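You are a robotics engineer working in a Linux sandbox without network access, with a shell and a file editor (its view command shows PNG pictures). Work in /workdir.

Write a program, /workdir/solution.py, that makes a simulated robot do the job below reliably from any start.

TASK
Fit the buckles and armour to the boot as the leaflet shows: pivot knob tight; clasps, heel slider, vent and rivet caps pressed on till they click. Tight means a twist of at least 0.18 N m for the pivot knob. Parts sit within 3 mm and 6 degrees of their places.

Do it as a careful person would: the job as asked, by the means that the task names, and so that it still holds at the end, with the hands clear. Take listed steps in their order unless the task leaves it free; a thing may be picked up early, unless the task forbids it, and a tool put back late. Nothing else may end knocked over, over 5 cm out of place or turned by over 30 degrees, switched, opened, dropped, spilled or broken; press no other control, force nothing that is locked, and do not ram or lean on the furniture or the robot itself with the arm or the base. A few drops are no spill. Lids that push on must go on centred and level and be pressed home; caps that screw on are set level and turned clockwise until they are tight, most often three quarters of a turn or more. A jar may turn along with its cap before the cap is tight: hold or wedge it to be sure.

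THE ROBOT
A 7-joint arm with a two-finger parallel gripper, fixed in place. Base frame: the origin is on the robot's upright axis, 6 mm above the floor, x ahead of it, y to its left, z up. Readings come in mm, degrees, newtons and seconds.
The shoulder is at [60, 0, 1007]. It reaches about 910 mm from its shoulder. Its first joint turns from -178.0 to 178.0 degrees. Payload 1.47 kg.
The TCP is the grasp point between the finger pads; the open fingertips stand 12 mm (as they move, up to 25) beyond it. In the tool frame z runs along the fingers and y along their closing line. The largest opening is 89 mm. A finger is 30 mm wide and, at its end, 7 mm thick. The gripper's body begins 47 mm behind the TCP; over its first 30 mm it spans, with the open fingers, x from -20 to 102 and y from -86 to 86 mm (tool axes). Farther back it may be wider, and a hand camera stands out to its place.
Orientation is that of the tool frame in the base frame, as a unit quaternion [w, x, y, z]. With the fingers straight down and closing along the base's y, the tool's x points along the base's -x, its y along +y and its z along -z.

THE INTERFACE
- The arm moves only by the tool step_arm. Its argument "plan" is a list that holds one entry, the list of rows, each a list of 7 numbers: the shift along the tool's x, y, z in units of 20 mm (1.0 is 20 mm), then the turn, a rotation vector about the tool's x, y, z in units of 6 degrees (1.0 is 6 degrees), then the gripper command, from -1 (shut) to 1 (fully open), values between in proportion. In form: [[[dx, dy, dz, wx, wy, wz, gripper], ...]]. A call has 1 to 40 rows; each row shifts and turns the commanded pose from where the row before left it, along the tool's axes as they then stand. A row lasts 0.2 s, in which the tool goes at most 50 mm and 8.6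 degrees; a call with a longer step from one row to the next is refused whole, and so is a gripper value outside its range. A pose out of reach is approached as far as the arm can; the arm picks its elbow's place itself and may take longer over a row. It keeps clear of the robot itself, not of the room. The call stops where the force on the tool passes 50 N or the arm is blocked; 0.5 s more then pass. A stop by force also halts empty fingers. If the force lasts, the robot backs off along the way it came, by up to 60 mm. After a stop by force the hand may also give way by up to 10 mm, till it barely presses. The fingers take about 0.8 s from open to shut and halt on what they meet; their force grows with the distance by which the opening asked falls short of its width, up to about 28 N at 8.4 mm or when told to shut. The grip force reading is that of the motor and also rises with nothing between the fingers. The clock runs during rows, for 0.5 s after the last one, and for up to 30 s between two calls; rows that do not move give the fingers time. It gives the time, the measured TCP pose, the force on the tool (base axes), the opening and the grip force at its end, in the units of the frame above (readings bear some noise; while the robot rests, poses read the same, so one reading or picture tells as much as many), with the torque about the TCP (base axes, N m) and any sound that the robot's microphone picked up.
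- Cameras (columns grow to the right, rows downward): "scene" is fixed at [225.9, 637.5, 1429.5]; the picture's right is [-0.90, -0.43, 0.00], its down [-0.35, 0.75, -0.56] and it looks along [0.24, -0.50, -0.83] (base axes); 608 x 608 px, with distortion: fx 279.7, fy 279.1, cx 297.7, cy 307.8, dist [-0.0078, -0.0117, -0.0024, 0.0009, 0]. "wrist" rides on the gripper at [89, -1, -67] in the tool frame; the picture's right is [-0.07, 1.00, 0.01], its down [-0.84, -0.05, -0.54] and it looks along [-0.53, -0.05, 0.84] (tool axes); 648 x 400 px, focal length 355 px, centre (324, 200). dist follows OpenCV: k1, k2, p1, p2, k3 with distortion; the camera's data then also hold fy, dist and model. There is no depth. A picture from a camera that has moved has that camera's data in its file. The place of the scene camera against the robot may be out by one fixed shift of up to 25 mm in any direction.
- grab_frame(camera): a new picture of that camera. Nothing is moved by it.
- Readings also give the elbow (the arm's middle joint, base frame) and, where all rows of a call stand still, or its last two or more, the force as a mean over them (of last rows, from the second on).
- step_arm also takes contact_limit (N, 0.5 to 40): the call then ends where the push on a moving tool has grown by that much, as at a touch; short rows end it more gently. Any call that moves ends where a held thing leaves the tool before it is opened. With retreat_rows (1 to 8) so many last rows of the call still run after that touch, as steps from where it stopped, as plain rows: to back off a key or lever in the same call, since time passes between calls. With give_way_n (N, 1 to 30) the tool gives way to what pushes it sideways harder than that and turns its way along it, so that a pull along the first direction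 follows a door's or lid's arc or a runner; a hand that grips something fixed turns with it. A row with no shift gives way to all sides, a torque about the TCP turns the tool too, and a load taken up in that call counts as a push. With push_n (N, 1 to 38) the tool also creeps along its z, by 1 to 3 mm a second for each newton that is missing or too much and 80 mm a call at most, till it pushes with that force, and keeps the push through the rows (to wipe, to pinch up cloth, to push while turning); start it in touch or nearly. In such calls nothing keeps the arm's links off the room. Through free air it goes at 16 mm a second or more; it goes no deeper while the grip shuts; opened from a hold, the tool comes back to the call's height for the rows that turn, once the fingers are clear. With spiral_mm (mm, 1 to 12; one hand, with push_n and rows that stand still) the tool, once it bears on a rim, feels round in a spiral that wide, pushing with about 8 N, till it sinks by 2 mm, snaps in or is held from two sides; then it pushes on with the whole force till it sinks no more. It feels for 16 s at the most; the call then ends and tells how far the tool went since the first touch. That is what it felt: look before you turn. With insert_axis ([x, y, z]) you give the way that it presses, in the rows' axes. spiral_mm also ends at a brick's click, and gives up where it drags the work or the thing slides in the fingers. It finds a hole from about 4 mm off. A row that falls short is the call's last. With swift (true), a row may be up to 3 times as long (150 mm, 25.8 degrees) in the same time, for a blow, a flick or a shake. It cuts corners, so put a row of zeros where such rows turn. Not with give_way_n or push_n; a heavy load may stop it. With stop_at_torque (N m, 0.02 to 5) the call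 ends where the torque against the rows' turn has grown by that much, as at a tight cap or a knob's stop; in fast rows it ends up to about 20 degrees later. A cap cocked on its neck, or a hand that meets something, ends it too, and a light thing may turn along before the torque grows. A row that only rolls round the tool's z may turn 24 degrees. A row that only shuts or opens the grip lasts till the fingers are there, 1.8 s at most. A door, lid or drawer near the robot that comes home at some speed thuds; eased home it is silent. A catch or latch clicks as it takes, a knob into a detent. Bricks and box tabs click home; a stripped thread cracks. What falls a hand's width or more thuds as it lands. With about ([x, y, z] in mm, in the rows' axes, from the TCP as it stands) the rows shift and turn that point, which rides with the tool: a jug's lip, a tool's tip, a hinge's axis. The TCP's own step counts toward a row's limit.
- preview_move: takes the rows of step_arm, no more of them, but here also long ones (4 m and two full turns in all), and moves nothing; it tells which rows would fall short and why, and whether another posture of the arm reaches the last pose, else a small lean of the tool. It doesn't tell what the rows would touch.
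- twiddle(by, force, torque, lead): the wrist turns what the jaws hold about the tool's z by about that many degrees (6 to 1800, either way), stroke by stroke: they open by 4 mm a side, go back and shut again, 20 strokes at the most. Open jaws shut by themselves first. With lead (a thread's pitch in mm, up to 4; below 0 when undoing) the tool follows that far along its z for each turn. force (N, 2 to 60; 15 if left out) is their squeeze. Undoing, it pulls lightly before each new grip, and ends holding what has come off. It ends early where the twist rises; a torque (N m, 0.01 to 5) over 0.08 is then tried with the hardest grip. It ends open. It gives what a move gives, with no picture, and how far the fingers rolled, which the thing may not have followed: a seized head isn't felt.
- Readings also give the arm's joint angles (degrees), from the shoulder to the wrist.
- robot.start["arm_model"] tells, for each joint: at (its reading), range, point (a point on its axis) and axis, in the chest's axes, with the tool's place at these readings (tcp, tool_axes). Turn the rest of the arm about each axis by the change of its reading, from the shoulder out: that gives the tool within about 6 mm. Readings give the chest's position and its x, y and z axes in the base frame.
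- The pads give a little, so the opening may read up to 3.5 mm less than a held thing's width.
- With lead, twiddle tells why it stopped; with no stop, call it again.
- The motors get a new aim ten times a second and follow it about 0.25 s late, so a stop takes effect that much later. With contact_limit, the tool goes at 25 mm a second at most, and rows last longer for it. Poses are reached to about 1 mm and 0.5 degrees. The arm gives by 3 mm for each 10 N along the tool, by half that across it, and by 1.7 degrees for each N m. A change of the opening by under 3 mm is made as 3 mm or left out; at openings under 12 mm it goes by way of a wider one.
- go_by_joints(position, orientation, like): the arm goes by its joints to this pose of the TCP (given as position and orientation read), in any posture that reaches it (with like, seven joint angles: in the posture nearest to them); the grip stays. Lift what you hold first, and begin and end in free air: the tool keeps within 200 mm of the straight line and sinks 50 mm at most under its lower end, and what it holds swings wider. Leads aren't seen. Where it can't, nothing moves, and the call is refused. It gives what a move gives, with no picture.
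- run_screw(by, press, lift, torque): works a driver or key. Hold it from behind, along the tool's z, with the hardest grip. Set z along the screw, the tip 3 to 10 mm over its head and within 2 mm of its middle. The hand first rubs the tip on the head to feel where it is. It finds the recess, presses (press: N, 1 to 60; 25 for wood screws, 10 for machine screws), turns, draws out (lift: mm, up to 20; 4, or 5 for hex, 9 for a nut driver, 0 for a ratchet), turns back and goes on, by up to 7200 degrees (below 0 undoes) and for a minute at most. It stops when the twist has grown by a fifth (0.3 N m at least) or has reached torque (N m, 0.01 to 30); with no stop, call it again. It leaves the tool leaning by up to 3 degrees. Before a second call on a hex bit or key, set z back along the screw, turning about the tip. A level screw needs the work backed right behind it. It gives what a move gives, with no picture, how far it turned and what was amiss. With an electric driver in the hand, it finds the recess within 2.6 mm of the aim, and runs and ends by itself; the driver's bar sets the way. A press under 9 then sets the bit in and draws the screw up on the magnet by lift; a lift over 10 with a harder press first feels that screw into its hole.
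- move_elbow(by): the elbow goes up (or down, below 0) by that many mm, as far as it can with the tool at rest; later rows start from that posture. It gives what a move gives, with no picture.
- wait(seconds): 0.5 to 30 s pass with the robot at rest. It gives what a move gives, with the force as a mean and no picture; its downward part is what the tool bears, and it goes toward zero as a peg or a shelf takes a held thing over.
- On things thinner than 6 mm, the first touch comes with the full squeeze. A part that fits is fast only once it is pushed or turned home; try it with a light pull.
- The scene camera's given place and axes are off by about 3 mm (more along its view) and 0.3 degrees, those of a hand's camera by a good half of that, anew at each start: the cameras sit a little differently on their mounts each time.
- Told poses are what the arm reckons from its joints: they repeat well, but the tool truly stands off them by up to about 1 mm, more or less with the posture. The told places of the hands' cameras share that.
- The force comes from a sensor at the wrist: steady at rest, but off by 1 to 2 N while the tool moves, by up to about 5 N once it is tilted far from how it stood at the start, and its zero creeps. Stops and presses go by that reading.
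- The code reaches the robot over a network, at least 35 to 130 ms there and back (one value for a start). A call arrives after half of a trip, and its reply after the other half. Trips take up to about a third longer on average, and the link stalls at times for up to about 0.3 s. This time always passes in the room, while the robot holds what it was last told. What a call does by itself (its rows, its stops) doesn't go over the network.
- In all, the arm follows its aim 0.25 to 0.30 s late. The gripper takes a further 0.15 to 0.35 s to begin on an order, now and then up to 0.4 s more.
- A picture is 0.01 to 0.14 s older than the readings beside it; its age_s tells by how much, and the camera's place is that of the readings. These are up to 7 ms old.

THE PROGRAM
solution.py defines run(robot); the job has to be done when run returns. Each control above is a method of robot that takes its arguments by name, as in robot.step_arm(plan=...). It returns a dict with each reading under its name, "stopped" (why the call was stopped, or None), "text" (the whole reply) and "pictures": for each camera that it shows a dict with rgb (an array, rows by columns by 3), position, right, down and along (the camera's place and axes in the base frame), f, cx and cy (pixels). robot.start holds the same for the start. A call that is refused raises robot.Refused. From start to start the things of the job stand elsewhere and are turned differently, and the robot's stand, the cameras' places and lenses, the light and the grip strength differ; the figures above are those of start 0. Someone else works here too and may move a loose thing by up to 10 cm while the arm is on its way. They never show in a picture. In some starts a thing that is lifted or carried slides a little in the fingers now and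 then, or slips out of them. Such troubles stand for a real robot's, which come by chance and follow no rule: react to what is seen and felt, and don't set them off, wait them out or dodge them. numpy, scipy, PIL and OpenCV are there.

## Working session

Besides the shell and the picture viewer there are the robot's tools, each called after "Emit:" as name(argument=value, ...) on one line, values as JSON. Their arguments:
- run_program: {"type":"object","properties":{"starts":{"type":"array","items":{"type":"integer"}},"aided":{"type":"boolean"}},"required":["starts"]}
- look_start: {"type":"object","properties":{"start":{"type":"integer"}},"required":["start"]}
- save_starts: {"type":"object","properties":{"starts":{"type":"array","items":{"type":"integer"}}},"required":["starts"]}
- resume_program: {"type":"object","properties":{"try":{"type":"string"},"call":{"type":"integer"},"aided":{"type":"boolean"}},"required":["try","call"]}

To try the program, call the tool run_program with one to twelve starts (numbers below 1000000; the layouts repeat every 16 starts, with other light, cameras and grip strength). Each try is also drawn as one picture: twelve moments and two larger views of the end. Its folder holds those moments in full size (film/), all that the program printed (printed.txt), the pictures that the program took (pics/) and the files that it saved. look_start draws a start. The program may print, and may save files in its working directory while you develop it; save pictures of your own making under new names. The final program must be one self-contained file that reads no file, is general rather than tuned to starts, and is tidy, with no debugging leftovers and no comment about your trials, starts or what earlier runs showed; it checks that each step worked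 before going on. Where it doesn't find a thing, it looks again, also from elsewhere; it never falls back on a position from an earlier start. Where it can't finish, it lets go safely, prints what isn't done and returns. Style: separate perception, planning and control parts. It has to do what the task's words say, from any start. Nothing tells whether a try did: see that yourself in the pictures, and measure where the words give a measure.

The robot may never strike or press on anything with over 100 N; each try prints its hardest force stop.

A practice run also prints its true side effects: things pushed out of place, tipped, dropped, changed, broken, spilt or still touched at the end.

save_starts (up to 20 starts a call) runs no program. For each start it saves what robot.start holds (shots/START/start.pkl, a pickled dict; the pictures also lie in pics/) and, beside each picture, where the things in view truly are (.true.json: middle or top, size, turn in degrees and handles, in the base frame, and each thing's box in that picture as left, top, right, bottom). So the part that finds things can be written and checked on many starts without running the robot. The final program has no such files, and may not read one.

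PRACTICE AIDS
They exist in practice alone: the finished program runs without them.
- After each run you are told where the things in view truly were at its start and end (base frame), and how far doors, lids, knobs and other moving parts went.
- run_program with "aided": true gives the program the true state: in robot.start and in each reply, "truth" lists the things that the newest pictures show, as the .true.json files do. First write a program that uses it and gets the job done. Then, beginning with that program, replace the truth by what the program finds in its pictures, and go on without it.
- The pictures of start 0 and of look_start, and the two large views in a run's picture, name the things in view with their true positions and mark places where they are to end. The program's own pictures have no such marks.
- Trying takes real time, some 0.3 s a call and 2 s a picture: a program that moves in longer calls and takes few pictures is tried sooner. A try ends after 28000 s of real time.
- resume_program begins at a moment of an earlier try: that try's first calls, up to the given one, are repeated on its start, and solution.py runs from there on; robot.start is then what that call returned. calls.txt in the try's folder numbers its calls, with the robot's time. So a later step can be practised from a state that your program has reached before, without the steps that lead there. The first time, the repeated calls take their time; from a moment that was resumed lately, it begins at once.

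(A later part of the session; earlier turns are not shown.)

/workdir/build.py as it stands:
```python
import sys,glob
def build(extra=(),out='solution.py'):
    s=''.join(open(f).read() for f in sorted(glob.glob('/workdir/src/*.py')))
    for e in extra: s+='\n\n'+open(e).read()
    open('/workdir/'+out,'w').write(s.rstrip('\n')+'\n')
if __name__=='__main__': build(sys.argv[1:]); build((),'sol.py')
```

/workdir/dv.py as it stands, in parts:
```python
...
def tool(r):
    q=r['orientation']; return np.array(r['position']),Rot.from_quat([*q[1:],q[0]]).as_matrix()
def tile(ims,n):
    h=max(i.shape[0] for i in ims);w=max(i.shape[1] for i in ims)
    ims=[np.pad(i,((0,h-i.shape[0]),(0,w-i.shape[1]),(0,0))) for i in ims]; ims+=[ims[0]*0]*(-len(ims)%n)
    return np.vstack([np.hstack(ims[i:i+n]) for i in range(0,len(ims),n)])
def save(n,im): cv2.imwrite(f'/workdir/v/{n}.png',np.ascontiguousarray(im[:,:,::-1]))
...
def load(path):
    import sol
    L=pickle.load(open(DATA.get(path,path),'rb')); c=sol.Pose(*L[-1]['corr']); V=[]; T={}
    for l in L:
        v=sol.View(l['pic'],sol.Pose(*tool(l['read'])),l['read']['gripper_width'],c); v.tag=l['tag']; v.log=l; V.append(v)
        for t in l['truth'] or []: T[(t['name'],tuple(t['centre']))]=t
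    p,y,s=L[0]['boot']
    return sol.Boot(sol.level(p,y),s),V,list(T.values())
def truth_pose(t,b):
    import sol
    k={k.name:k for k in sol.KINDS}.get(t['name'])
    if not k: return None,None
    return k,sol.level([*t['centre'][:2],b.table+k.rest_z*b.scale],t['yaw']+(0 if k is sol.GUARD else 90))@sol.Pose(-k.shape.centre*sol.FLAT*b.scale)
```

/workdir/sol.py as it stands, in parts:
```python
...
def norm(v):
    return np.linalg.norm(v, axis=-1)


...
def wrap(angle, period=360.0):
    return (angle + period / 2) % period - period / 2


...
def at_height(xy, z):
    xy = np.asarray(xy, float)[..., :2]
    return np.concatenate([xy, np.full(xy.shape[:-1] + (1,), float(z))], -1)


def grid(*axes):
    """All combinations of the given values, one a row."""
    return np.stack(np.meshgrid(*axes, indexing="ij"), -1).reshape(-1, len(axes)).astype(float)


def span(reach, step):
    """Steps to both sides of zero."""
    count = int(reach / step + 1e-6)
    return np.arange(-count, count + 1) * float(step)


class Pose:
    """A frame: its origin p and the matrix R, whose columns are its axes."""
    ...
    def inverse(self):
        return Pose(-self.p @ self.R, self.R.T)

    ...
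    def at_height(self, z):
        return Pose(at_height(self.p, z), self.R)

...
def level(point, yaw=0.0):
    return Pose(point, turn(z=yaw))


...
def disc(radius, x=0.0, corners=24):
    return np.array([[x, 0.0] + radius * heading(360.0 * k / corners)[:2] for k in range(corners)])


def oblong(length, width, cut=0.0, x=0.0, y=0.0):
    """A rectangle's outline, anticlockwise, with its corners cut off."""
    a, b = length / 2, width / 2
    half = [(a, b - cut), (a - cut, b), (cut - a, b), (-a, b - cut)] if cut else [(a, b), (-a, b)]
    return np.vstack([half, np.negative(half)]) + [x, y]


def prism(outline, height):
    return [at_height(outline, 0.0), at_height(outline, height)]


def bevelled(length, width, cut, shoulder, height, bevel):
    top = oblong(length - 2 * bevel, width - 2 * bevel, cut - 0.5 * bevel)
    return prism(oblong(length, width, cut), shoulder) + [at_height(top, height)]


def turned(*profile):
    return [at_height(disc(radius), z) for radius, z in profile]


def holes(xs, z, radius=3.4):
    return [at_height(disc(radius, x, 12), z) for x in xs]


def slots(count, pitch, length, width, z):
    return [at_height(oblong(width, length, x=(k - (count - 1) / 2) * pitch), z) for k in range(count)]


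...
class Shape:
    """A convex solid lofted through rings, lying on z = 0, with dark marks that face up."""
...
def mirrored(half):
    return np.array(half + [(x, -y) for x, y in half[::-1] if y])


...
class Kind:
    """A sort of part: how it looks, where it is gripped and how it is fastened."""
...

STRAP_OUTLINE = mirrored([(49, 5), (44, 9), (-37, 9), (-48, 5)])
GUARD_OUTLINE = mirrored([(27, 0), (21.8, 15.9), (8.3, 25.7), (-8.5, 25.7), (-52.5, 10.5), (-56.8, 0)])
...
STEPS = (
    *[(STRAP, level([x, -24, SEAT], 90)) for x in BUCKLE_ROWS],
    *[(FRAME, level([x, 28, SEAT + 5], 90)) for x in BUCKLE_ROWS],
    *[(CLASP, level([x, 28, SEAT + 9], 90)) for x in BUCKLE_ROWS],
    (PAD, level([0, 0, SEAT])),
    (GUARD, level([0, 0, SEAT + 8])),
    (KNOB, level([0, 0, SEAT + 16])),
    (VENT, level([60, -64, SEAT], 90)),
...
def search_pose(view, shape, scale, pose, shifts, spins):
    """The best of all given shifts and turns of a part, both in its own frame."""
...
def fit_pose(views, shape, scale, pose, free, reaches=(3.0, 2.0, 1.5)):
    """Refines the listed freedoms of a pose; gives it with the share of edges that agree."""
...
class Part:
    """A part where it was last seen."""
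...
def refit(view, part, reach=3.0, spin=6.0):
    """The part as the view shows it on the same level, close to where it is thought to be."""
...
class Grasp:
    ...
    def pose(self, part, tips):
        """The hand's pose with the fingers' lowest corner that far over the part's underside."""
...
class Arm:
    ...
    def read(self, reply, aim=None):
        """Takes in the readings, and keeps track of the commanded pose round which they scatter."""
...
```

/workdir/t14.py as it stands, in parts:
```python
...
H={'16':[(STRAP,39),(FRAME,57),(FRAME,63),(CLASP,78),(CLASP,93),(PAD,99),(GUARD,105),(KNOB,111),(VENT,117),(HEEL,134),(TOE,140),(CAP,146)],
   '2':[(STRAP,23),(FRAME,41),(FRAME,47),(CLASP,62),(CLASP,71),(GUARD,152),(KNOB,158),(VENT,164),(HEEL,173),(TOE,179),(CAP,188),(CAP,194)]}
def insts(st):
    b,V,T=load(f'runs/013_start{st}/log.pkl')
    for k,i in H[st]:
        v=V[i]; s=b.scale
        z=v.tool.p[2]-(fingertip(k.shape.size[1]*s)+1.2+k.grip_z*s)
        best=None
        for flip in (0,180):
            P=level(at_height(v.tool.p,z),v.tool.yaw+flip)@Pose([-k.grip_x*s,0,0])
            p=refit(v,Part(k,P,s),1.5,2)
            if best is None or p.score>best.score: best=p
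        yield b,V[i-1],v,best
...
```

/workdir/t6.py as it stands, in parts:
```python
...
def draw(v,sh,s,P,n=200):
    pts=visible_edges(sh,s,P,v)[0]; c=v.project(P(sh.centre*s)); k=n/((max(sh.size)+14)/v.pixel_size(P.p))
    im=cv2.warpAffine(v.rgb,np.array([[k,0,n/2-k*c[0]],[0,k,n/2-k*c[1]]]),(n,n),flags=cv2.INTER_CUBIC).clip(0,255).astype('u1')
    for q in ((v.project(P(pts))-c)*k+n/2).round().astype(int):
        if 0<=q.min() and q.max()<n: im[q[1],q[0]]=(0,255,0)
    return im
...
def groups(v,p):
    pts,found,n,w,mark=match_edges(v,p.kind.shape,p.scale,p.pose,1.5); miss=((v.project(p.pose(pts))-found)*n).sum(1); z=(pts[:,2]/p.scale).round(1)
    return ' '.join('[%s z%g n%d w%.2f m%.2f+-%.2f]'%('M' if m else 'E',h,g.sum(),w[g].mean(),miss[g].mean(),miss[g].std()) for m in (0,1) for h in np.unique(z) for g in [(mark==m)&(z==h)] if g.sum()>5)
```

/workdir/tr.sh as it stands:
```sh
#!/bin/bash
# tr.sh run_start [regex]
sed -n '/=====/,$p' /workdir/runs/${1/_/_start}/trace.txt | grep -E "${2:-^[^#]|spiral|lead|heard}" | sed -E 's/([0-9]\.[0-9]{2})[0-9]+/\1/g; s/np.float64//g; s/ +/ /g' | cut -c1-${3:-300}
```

View /workdir/v/a.png

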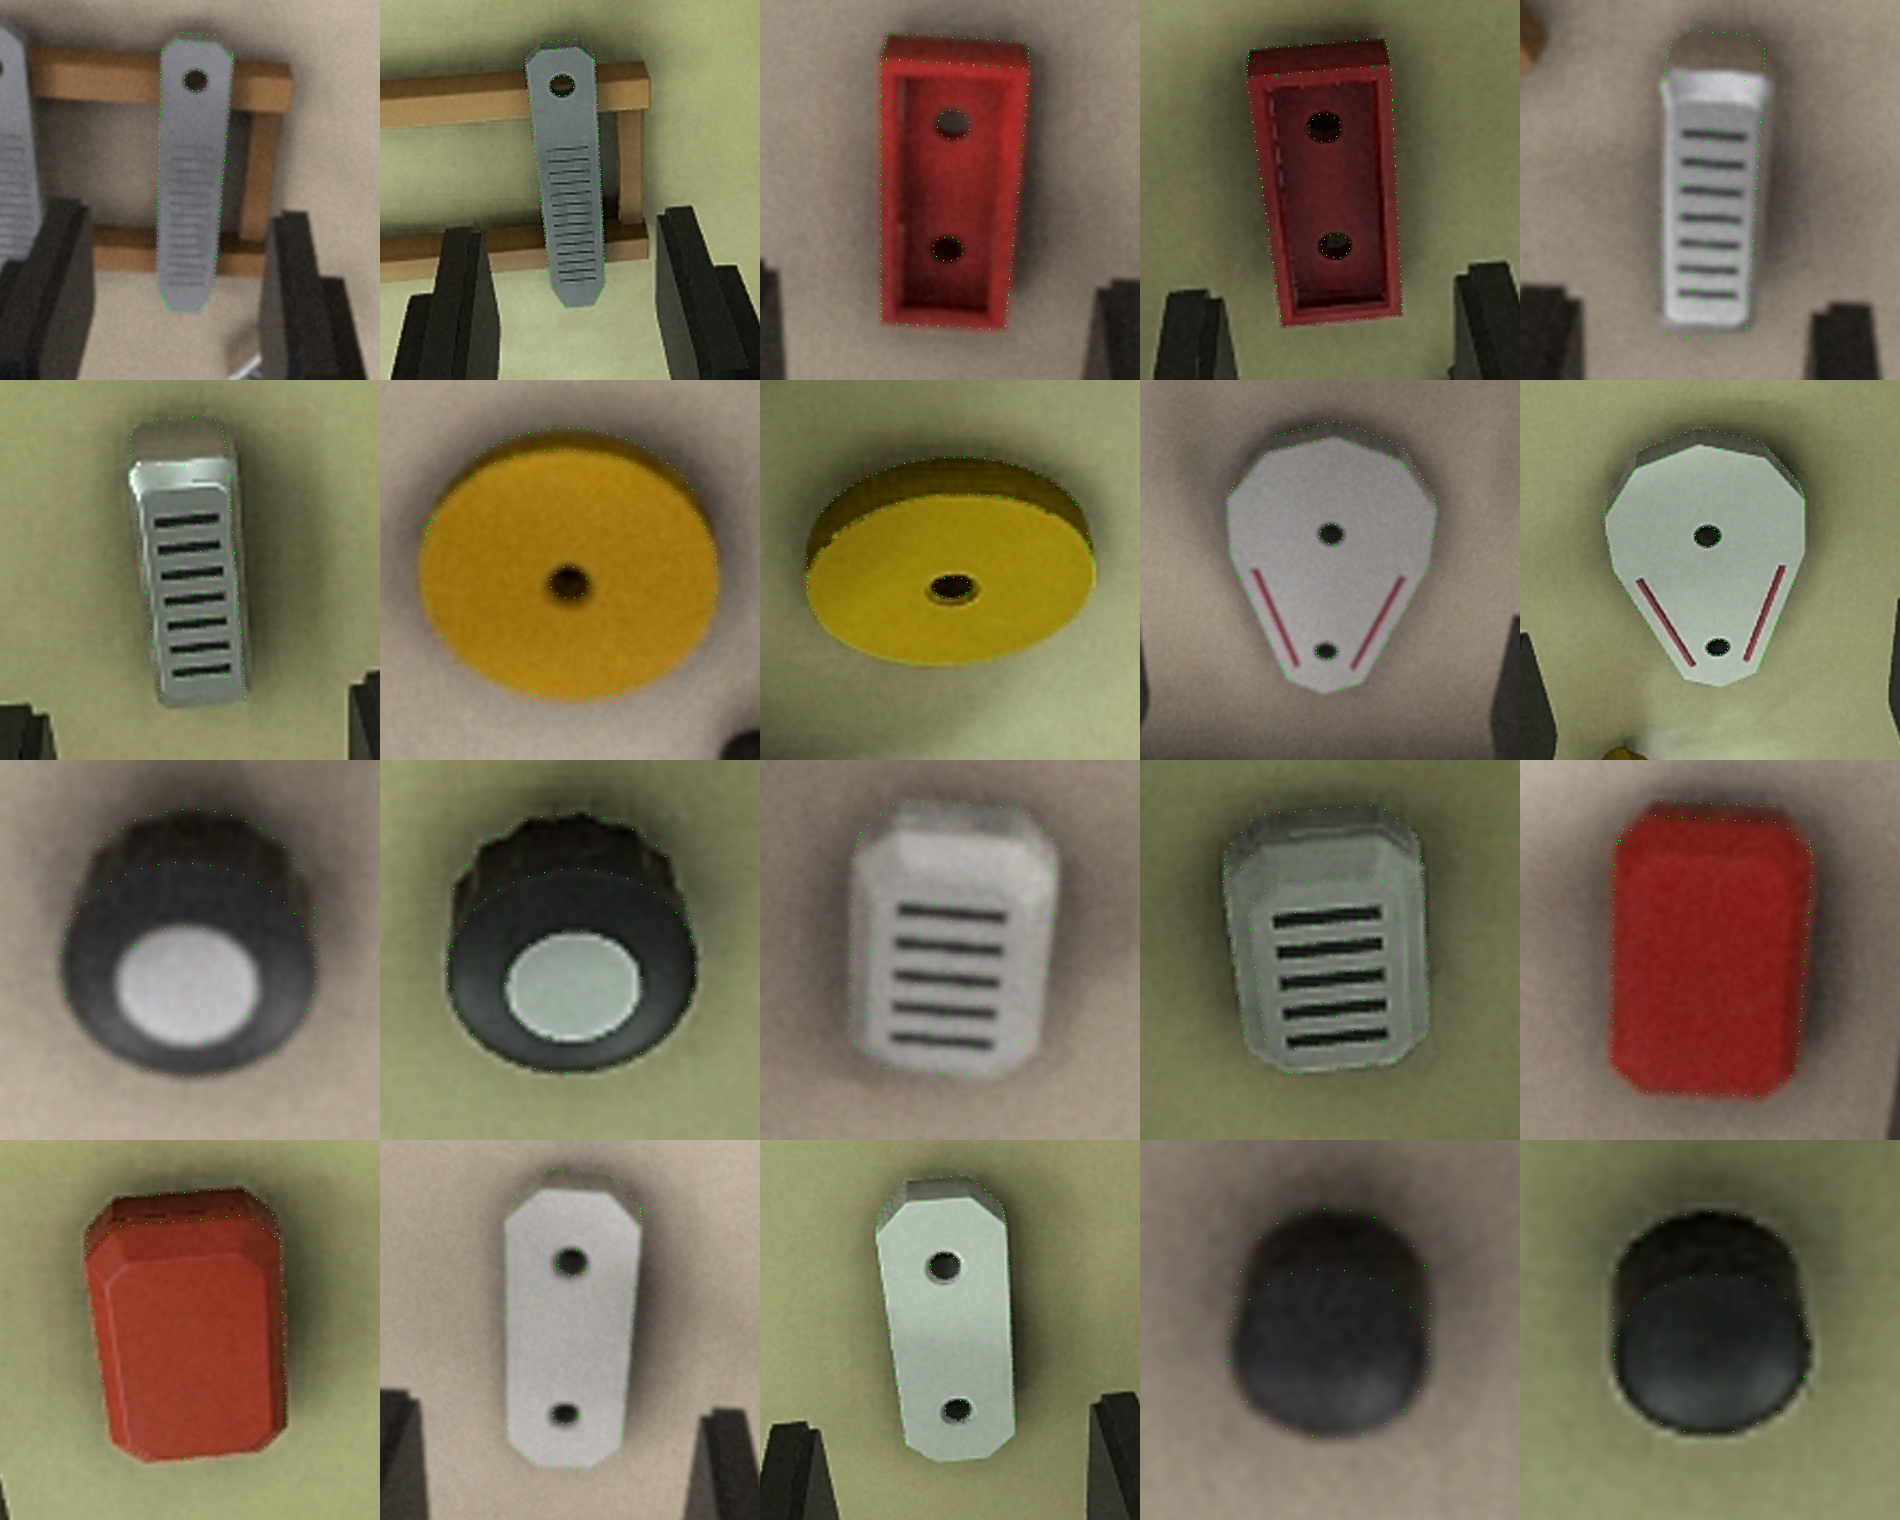

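```bash
cd /workdir && python3 - <<'E'
import re
f='/workdir/src/b_shapes.py'; s=open(f).read()
a=s.index('STRAP_OUTLINE ='); b=s.index('KINDS =')
s=s[:a]+'''STRAP_OUTLINE = mirrored([(49, 5.2), (44.5, 9), (-37.3, 9), (-48, 5)])
GUARD_OUTLINE = mirrored([(27.2, 0), (22, 16), (8.3, 25.7), (-8.3, 25.7), (-52.2, 10.9), (-57, 0)])

STRAP = Kind("ratchet strap", Shape(prism(STRAP_OUTLINE, 5), holes([38], 5), 360), "grey",
             grip_x=16.0, grip_z=0.8, rest_z=11.6)
FRAME = Kind("buckle frame", Shape(prism(oblong(58, 25), 11),
                                   [at_height(oblong(51.2, 18.2), 10.3), *holes([-14, 14], 5)]), "red")
CLASP = Kind("buckle clasp", Shape(bevelled(50, 16.8, 2.5, 13, 16, 2.4), slots(7, 5, 10, 2, 16.3)),
             "grey", "pressed", grip_z=7.0)
PAD = Kind("ankle pad", Shape(prism(disc(23.8, corners=48), 7.7), holes([0], 7.4), 0), "yellow")
GUARD = Kind("ankle guard", Shape(prism(GUARD_OUTLINE, 9), holes([-40, 0], 9), 360), "white")
KNOB = Kind("pivot knob", Shape(turned((13.4, 0), (13.4, 11.5), (7.3, 14)),
                                [at_height(disc(7.3)[::-1], 14)], 0), "black", "screwed", grip_z=3.5)
VENT = Kind("air vent", Shape(bevelled(38, 26, 5, 9.2, 13, 3), slots(5, 5, 14, 2, 13.3)),
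            "white", "pressed")
HEEL = Kind("heel slider", Shape(bevelled(46, 30, 5, 9, 14, 3.5)), "red", "pressed")
TOE = Kind("toe slider", Shape(prism(oblong(72, 27, 7), 11), holes([-20, 20], 10.5)), "white")
CAP = Kind("rivet cap", Shape(turned((7.7, 0), (7.7, 9), (4.5, 11.3)), period=0), "black", "pressed")
'''+s[b:]
s=s.replace('radius=3.4','radius=3.2').replace('SEAT + 9]','SEAT + 10]').replace('SEAT + 16]','SEAT + 17]')
open(f,'w').write(s)
E
python3 build.py; cat > t17.py <<'E'
from dv import *
from sol import *
from t14 import H
def heldfit(v,p):
    sh=p.kind.shape
    P=search_pose(v,sh,p.scale,p.pose,grid(span(2.4,.6),[0],[0]),[(0,0,0)])
    P,sc=fit_pose([v],sh,p.scale,P,[0]); return replace(p,pose=P,score=sc)
for st in H:
    b,V,T=load(f'runs/013_start{st}/log.pkl'); s=b.scale
    for k,i in H[st]:
        v=V[i]; z=b.table+k.rest_z*s
        p=max((heldfit(v.halved,Part(k,level(at_height(v.tool([0,0,25]),z),v.tool.yaw+f)@Pose([-k.grip_x*s,0,0]),s)) for f in (0,180)),key=lambda p:p.score)
        o=k.name.ljust(14); hold=v.tool.inverse()@p.pose; o+=' held/2 %.2f x%6.2f |'%(p.score,hold.p[0])
        for n,w,q in (('full',v,heldfit(v,p)),('near',v,refit(V[i-1],p)),('near/2',v,refit(V[i-1].halved,p)),('far',v,refit(V[i-2],p)),('hover/2',V[i+1],heldfit(V[i+1].halved,replace(p,pose=V[i+1].tool@hold)))):
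            o+=' %s %.2f %5.2f |'%(n,q.score,w.tool.inverse()(q.pose.p)[0]-hold.p[0])
        seat=min((b.pose@Pose(P.p*s,P.R) for kk,P in STEPS if kk is k),key=lambda P:norm(P.p-V[i+3].tool.p))
        q=refit(V[i+3].halved,Part(k,seat,s)); o+=' seat %.2f %s %.1f'%(q.score,((q.pose.p-seat.p)@V[i+3].tool.R)[:2],wrap(q.pose.yaw-seat.yaw))
        print(o)
E
python3 t17.py
```

```text
ratchet strap  held/2 0.86 x-15.81 | full 0.74 -0.19 | near 0.79 -0.03 | near/2 0.90  0.05 | far 0.80  0.48 | hover/2 0.77 -0.23 | seat 0.47 [-0.97  0.45] 0.2
buckle frame   held/2 0.59 x -0.66 | full 0.57 -0.11 | near 0.61  0.51 | near/2 0.77  0.45 | far 0.41  0.44 | hover/2 0.58  0.15 | seat 0.75 [-0.38  0.19] 0.4
buckle frame   held/2 0.71 x -0.28 | full 0.57 -0.13 | near 0.54  0.37 | near/2 0.62  0.41 | far 0.42  0.99 | hover/2 0.60  0.24 | seat 0.75 [-0.94  0.34] 0.4
buckle clasp   held/2 0.36 x -0.44 | full 0.30  0.00 | near 0.63  0.63 | near/2 0.43  0.63 | far 0.58  0.42 | hover/2 0.57  0.30 | seat 0.56 [-1.25  0.16] -0.5
buckle clasp   held/2 0.39 x  0.18 | full 0.28 -0.04 | near 0.48  0.08 | near/2 0.41  0.01 | far 0.40  0.44 | hover/2 0.46 -0.54 | seat 0.54 [-0.83  0.43] -1.2
ankle pad      held/2 0.77 x -0.82 | full 0.63 -0.11 | near 0.79  0.42 | near/2 0.80  0.73 | far 0.75  0.70 | hover/2 0.58 -0.08 | seat 0.09 [1.86 3.59] 0.0
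ankle guard    held/2 0.61 x  0.50 | full 0.51 -0.17 | near 0.75 -0.16 | near/2 0.85 -0.19 | far 0.88  0.11 | hover/2 0.73 -0.48 | seat 0.43 [-0.72 -1.34] 1.5
pivot knob     held/2 0.79 x -0.14 | full 0.66 -0.19 | near 0.80  0.11 | near/2 0.89  0.25 | far 0.89  0.35 | hover/2 0.83 -0.64 | seat 0.82 [-3.19 -0.39] 0.0
air vent       held/2 0.63 x  0.39 | full 0.58 -0.05 | near 0.68  0.09 | near/2 0.59  0.21 | far 0.59  0.32 | hover/2 0.67 -0.28 | seat 0.64 [-0.66  0.31] -0.6
heel slider    held/2 0.65 x -0.63 | full 0.40 -0.09 | near 0.63  0.48 | near/2 0.64  0.55 | far 0.45  1.52 | hover/2 0.73  0.13 | seat 0.48 [-1.28  0.6 ] -0.6
toe slider     held/2 0.64 x  0.30 | full 0.51 -0.05 | near 0.74 -0.11 | near/2 0.85 -0.19 | far 0.87  0.03 | hover/2 0.78 -0.33 | seat 0.58 [0.07 0.87] 0.2
rivet cap      held/2 0.47 x -0.32 | full 0.49 -0.09 | near 0.84  0.25 | near/2 0.86  0.38 | far 0.90  0.68 | hover/2 0.69 -0.52 | seat 0.82 [-0.72  0.05] 0.0
ratchet strap  held/2 0.84 x-14.48 | full 0.68 -0.18 | near 0.89 -0.51 | near/2 0.95 -0.44 | far 0.92  0.03 | hover/2 0.77 -0.53 | seat 0.53 [-0.36 -0.45] -0.3
buckle frame   held/2 0.65 x -0.02 | full 0.58  0.01 | near 0.74  0.20 | near/2 0.69  0.11 | far 0.50  0.00 | hover/2 0.58  0.37 | seat 0.81 [-0.81 -0.05] -0.4
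buckle frame   held/2 0.65 x -0.95 | full 0.60  0.03 | near 0.65  0.46 | near/2 0.74  0.43 | far 0.51  0.22 | hover/2 0.58 -0.11 | seat 0.79 [-0.41  0.04] -0.3
buckle clasp   held/2 0.58 x -0.24 | full 0.47 -0.03 | near 0.65  0.08 | near/2 0.58  0.11 | far 0.72  0.22 | hover/2 0.48 -0.27 | seat 0.63 [-0.75 -0.06] 1.4
buckle clasp   held/2 0.34 x  0.20 | full 0.22 -0.02 | near 0.60  0.14 | near/2 0.48  0.17 | far 0.68 -0.07 | hover/2 0.56 -0.02 | seat 0.62 [-0.7  -0.04] 1.5
ankle guard    held/2 0.89 x  0.54 | full 0.74 -0.06 | near 0.87 -0.11 | near/2 0.89 -0.02 | far 0.97 -0.29 | hover/2 0.84  0.67 | seat 0.52 [-0.42  0.13] -0.0
pivot knob     held/2 0.78 x -0.21 | full 0.71 -0.15 | near 0.84 -0.16 | near/2 0.90 -0.14 | far 0.97  0.31 | hover/2 0.83  0.08 | seat 0.80 [-2.78  0.06] 0.0
air vent       held/2 0.58 x  0.46 | full 0.48 -0.05 | near 0.78 -0.07 | near/2 0.70  0.04 | far 0.76 -0.20 | hover/2 0.64 -0.03 | seat 0.75 [-0.2   0.12] -0.2
heel slider    held/2 0.74 x -0.25 | full 0.52  0.04 | near 0.70  0.41 | near/2 0.67  0.52 | far 0.77  0.63 | hover/2 0.66  1.05 | seat 0.62 [-0.64 -0.16] -1.2
toe slider     held/2 0.84 x -0.14 | full 0.69 -0.09 | near 0.88  0.14 | near/2 0.90  0.27 | far 0.95  0.09 | hover/2 0.80 -0.10 | seat 0.71 [0.03 0.62] 0.1
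rivet cap      held/2 0.54 x -0.80 | full 0.50 -0.02 | near 0.86  0.47 | near/2 0.86  0.59 | far 0.97  0.81 | hover/2 0.53  0.05 | seat 0.55 [4.23 0.12] 0.0
rivet cap      held/2 0.54 x  0.51 | full 0.54 -0.16 | near 0.87  0.17 | near/2 0.86  0.21 | far 0.96  0.49 | hover/2 0.62 -0.36 | seat 0.82 [-0.68  0.09] 0.0
```

```bash
cd /workdir && cat > t18.py <<'E'
from dv import *
from sol import *
from t6 import draw,groups
ims=[]
for st,ii in (('16',(55,61)),('2',(39,45))):
    b,V,T=load(f'runs/013_start{st}/log.pkl'); s=b.scale
    for i in ii:
        t=min((t for t in V[i+1].log['truth'] if t['name']=='buckle frame'),key=lambda t:norm(t['centre']-V[i+1].tool.p))
        for v in V[i:i+2]:
            p=refit(v,Part(*truth_pose(t,b),s)); print('%.2f'%p.score,groups(v,p)); ims.append(draw(v,FRAME.shape,s,p.pose,380))
ims+=[V[i].rgb[20:400,130:510].astype('u1') for i in (189,190,191,197)]
save('a',tile(ims,4))
E
python3 t18.py;  ./tr.sh 013_2 '^(=====|held|seat|press|truth|move|pins)|spiral' 220 | tail -22
```

```text
0.41 [E z11 n82 w0.97 m0.18+-0.20] [M z5 n24 w0.92 m0.56+-0.28] [M z10.3 n70 w0.14 m-1.71+-0.09]
0.61 [E z0 n12 w0.97 m1.41+-0.10] [E z11 n82 w0.96 m-0.21+-0.33] [M z5 n24 w0.97 m0.56+-0.69] [M z10.3 n70 w0.83 m0.14+-1.14]
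0.42 [E z11 n82 w0.96 m0.24+-0.14] [M z5 n24 w0.91 m0.58+-0.42] [M z10.3 n70 w0.09 m-1.72+-0.09]
0.53 [E z0 n12 w0.97 m0.71+-0.16] [E z11 n82 w0.94 m-0.01+-0.44] [M z5 n24 w0.95 m0.49+-0.50] [M z10.3 n70 w0.69 m-0.45+-1.32]
0.50 [E z11 n82 w0.97 m0.20+-0.12] [M z5 n24 w0.95 m0.42+-0.33] [M z10.3 n70 w0.28 m-1.59+-0.44]
0.74 [E z0 n12 w0.98 m0.56+-0.08] [E z11 n82 w0.97 m0.02+-0.14] [M z5 n24 w0.98 m-0.28+-0.16] [M z10.3 n70 w0.73 m-0.10+-1.08]
0.51 [E z11 n82 w0.97 m0.17+-0.11] [M z5 n24 w0.95 m0.57+-0.33] [M z10.3 n70 w0.37 m-1.57+-0.39]
0.65 [E z0 n12 w0.98 m0.73+-0.08] [E z11 n82 w0.97 m-0.01+-0.15] [M z5 n24 w0.98 m-0.17+-0.29] [M z10.3 n70 w0.57 m-0.09+-1.33]
===== toe slider
held 0.80 [ 0.07 0.11 25.81] [ 0.05 -0.1 0.33] 0.15
pins [12] [[2.56, 0.54]]
seat [ -0.37 -0.03 -15.99] [ 0.6 -0.1 0.6]
#654 run/fit 3 {'push_n': 10, 'spiral_mm': 3} [491.9, 152.2, 876.9] F [0.1, -0.1, 2.1] w 25.7 27.7 [11, 5, 8, 127, -1, 48, -20] the tool went since the first touch: [-1.8, -1.4, -15.4] | stopped in row 3: it sank and bea
press [-2.46 -0.09 -0.9 ] [ 0.3 -0.4 1.1]
truth [0.58 0.23 0.59] -89.97
===== rivet cap
move Grasp(yaw=15, along=0.0, width=(14.76), spare=16.0, tilt=12, lean=(0.0), doubt=(1.20))
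held 0.72 [-6.93 0.03 27.65] [ -1.5 -11.98 14.51] 0.13
held 0.62 [-0.39 0.33 26.41] [-0.23 -0.23 14.82] -0.26
pins [12, 13] [[-2.87, -1.43], [0.29, 1.46]]
seat [ 0.37 0.68 -2.08] [2.5 2.4 0.1]
#697 run/fit 3 {'push_n': 36, 'spiral_mm': 3} [478.0, 140.4, 887.0] F [0.4, 0.1, 2.6] w 14.5 28.1 [10, 2, 9, 129, -1, 51, -5] the tool went since the first touch: [1.1, 0.9, -2.2] | stopped in row 3: it sank and bears ag
press [1.79 0.46 0.03] [-1. 0. 2.9]
===== rivet cap
held 0.60 [ 0.64 0.42 26.86] [ -0.11 -0.11 -15.06] 0.13
pins [12] [[0.88, -1.01]]
seat [-0.03 0.55 -5.03] [0.6 0. 0.5]
#723 run/fit 3 {'push_n': 36, 'spiral_mm': 3} [505.7, 164.4, 886.4] F [1.3, 0.2, -0.1] w 14.9 28.1 [11, 6, 10, 123, -2, 50, -3] the tool went since the first touch: [-0.3, -0.9, -6.1] | heard: snap | stopped in row 3: it
press [-0.74 1.34 1.06] [0.8 0. 0.2]
truth [0.09 0.43 1.04] -11.97
```

View /workdir/v/a.png

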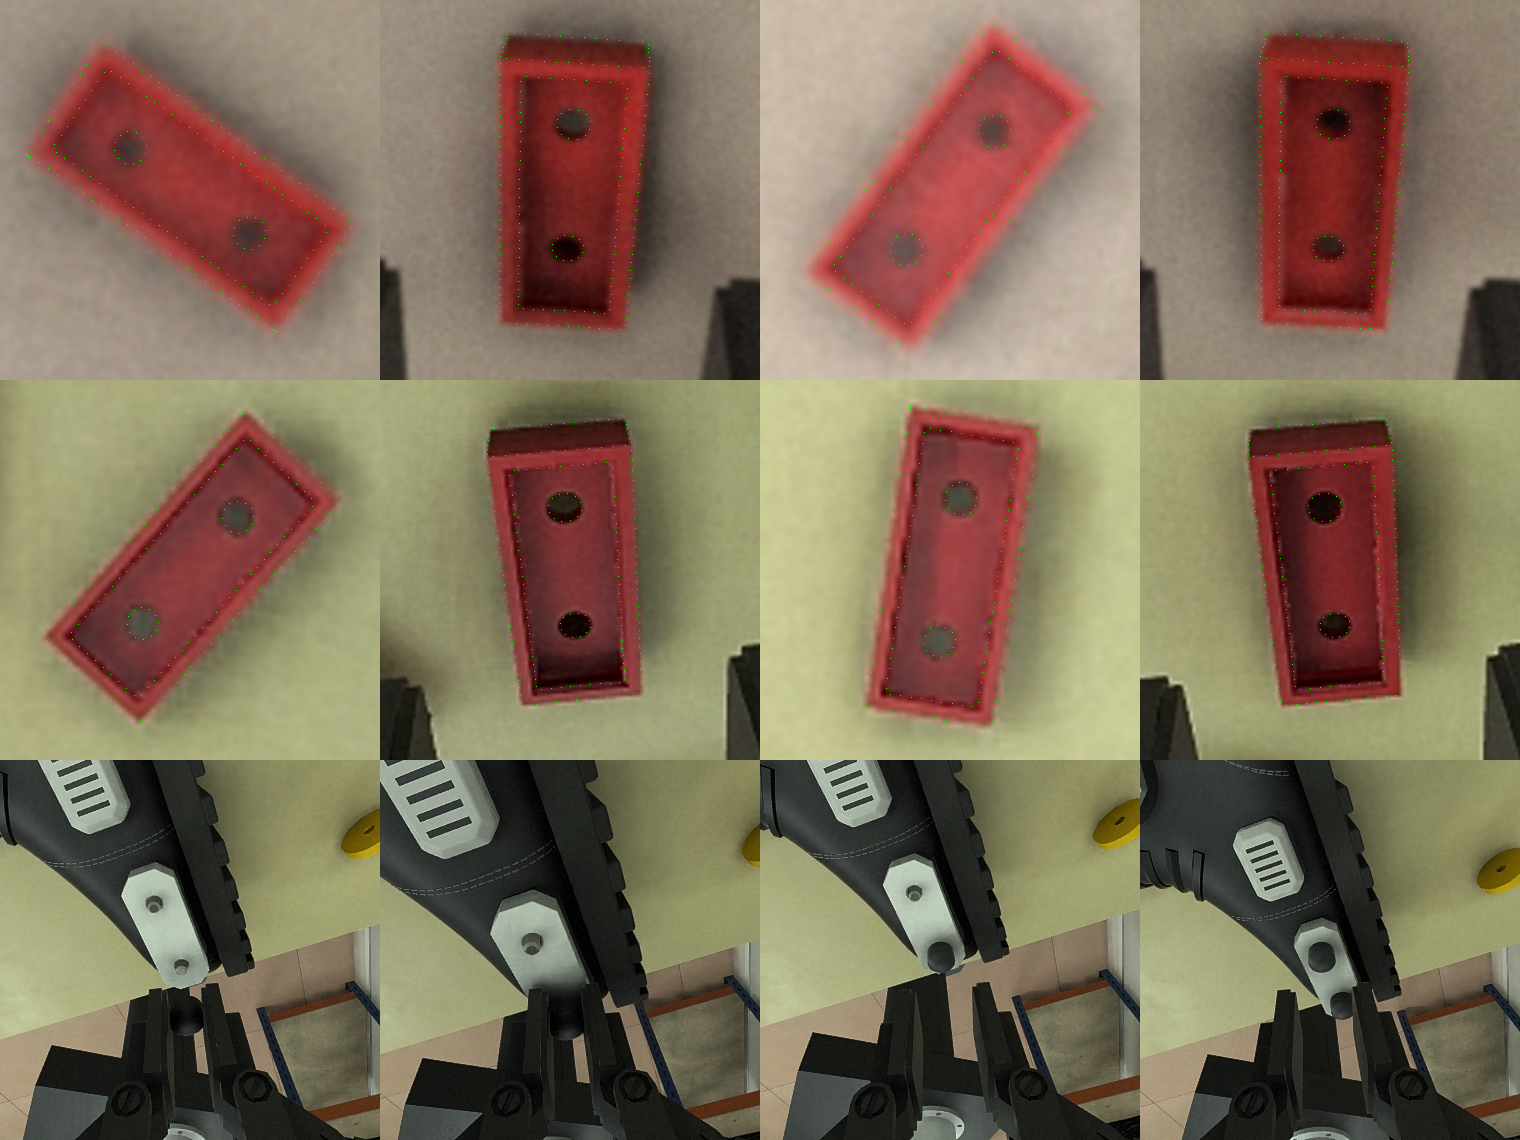

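```bash
cd /workdir && grep -E "^#(69[3-9]|70[0-3]) " runs/013_start2/trace.txt | cut -c1-330; grep -ho "stopped in row [0-9]*: [^|]*" runs/013_start*/trace.txt | sed 's/row [0-9]*//' | sort | uniq -c;  grep -ho "heard: [^|]*" runs/013_start*/trace.txt | sort | uniq -c; python3 - <<'E'
import pickle
L=pickle.load(open('/workdir/runs/013_start2/log.pkl','rb'))
print([ (i,L[i]['read']['position'],L[i]['pic']['position'].round(1).tolist()) for i in (190,191,197)], L[196]['read'].keys())
E
```

```text
#693 pic 189
#694 fit/go 1  [476.1, 139.3, 914.8] F [0.8, 0.1, 0.1] w 14.5 27.6 [10, -3, 8, 129, 1, 53, -7] 
#695 fit/feel 33 {'contact_limit': 8.0} [476.8, 139.6, 889.1] F [1.0, 0.7, 1.6] w 14.5 27.8 [10, 0, 9, 131, 0, 49, -7] stopped in row 32: touch
#696 run/fit 0 {'seconds': 0.5} [476.7, 139.5, 889.2] F [2.5, 2.4, 0.1] w 14.5 28.1 [10, 0, 9, 131, 0, 49, -7] 
#697 run/fit 3 {'push_n': 36, 'spiral_mm': 3} [478.0, 140.4, 887.0] F [0.4, 0.1, 2.6] w 14.5 28.1 [10, 2, 9, 129, -1, 51, -5] the tool went since the first touch: [1.1, 0.9, -2.2] | stopped in row 3: it sank and bears again, or is held from two sides
#698 run/fit 0 {'seconds': 0.5} [478.3, 140.6, 887.0] F [-1.0, 0.0, 2.9] w 14.5 28.2 [10, 2, 9, 129, -1, 51, -5] 
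#699 pic 190
#700 fit/set_opening 1  [478.9, 141.9, 887.0] F [1.0, 0.2, 0.5] w 22.8 0.1 [10, 2, 9, 129, -1, 51, -5] 
#701 fit/go 2  [478.2, 140.9, 932.0] F [0.2, 0.2, 0.0] w 22.8 0.1 [10, -2, 9, 125, 0, 58, -6] 
#702 pic 191
#703 rise/go 1  [478.4, 141.2, 931.8] F [0.3, 0.0, 0.0] w 22.8 0.1 [10, -2, 9, 125, 0, 58, -6] 
     22 stopped in : it sank and bears again, or is held from two sides
      3 stopped in : the held thing left the tool
      1 stopped in : the held thing left the tool; the commanded pose is now the measured one
     86 stopped in : touch
     13 heard: snap 
[(190, [478.3, 140.6, 887.0], [565.5, 180.8, 954.7]), (191, [478.2, 140.9, 932.0], [565.6, 181.2, 999.5]), (197, [505.4, 164.4, 931.4], [591.2, 203.0, 1002.3])] dict_keys(['stopped', 'clock', 'position', 'orientation', 'force', 'mean force', 'ft_torque', 'gripper_width', 'finger_force', 'joint angles', 'elbow', 'chest position', 'chest axes'])
```

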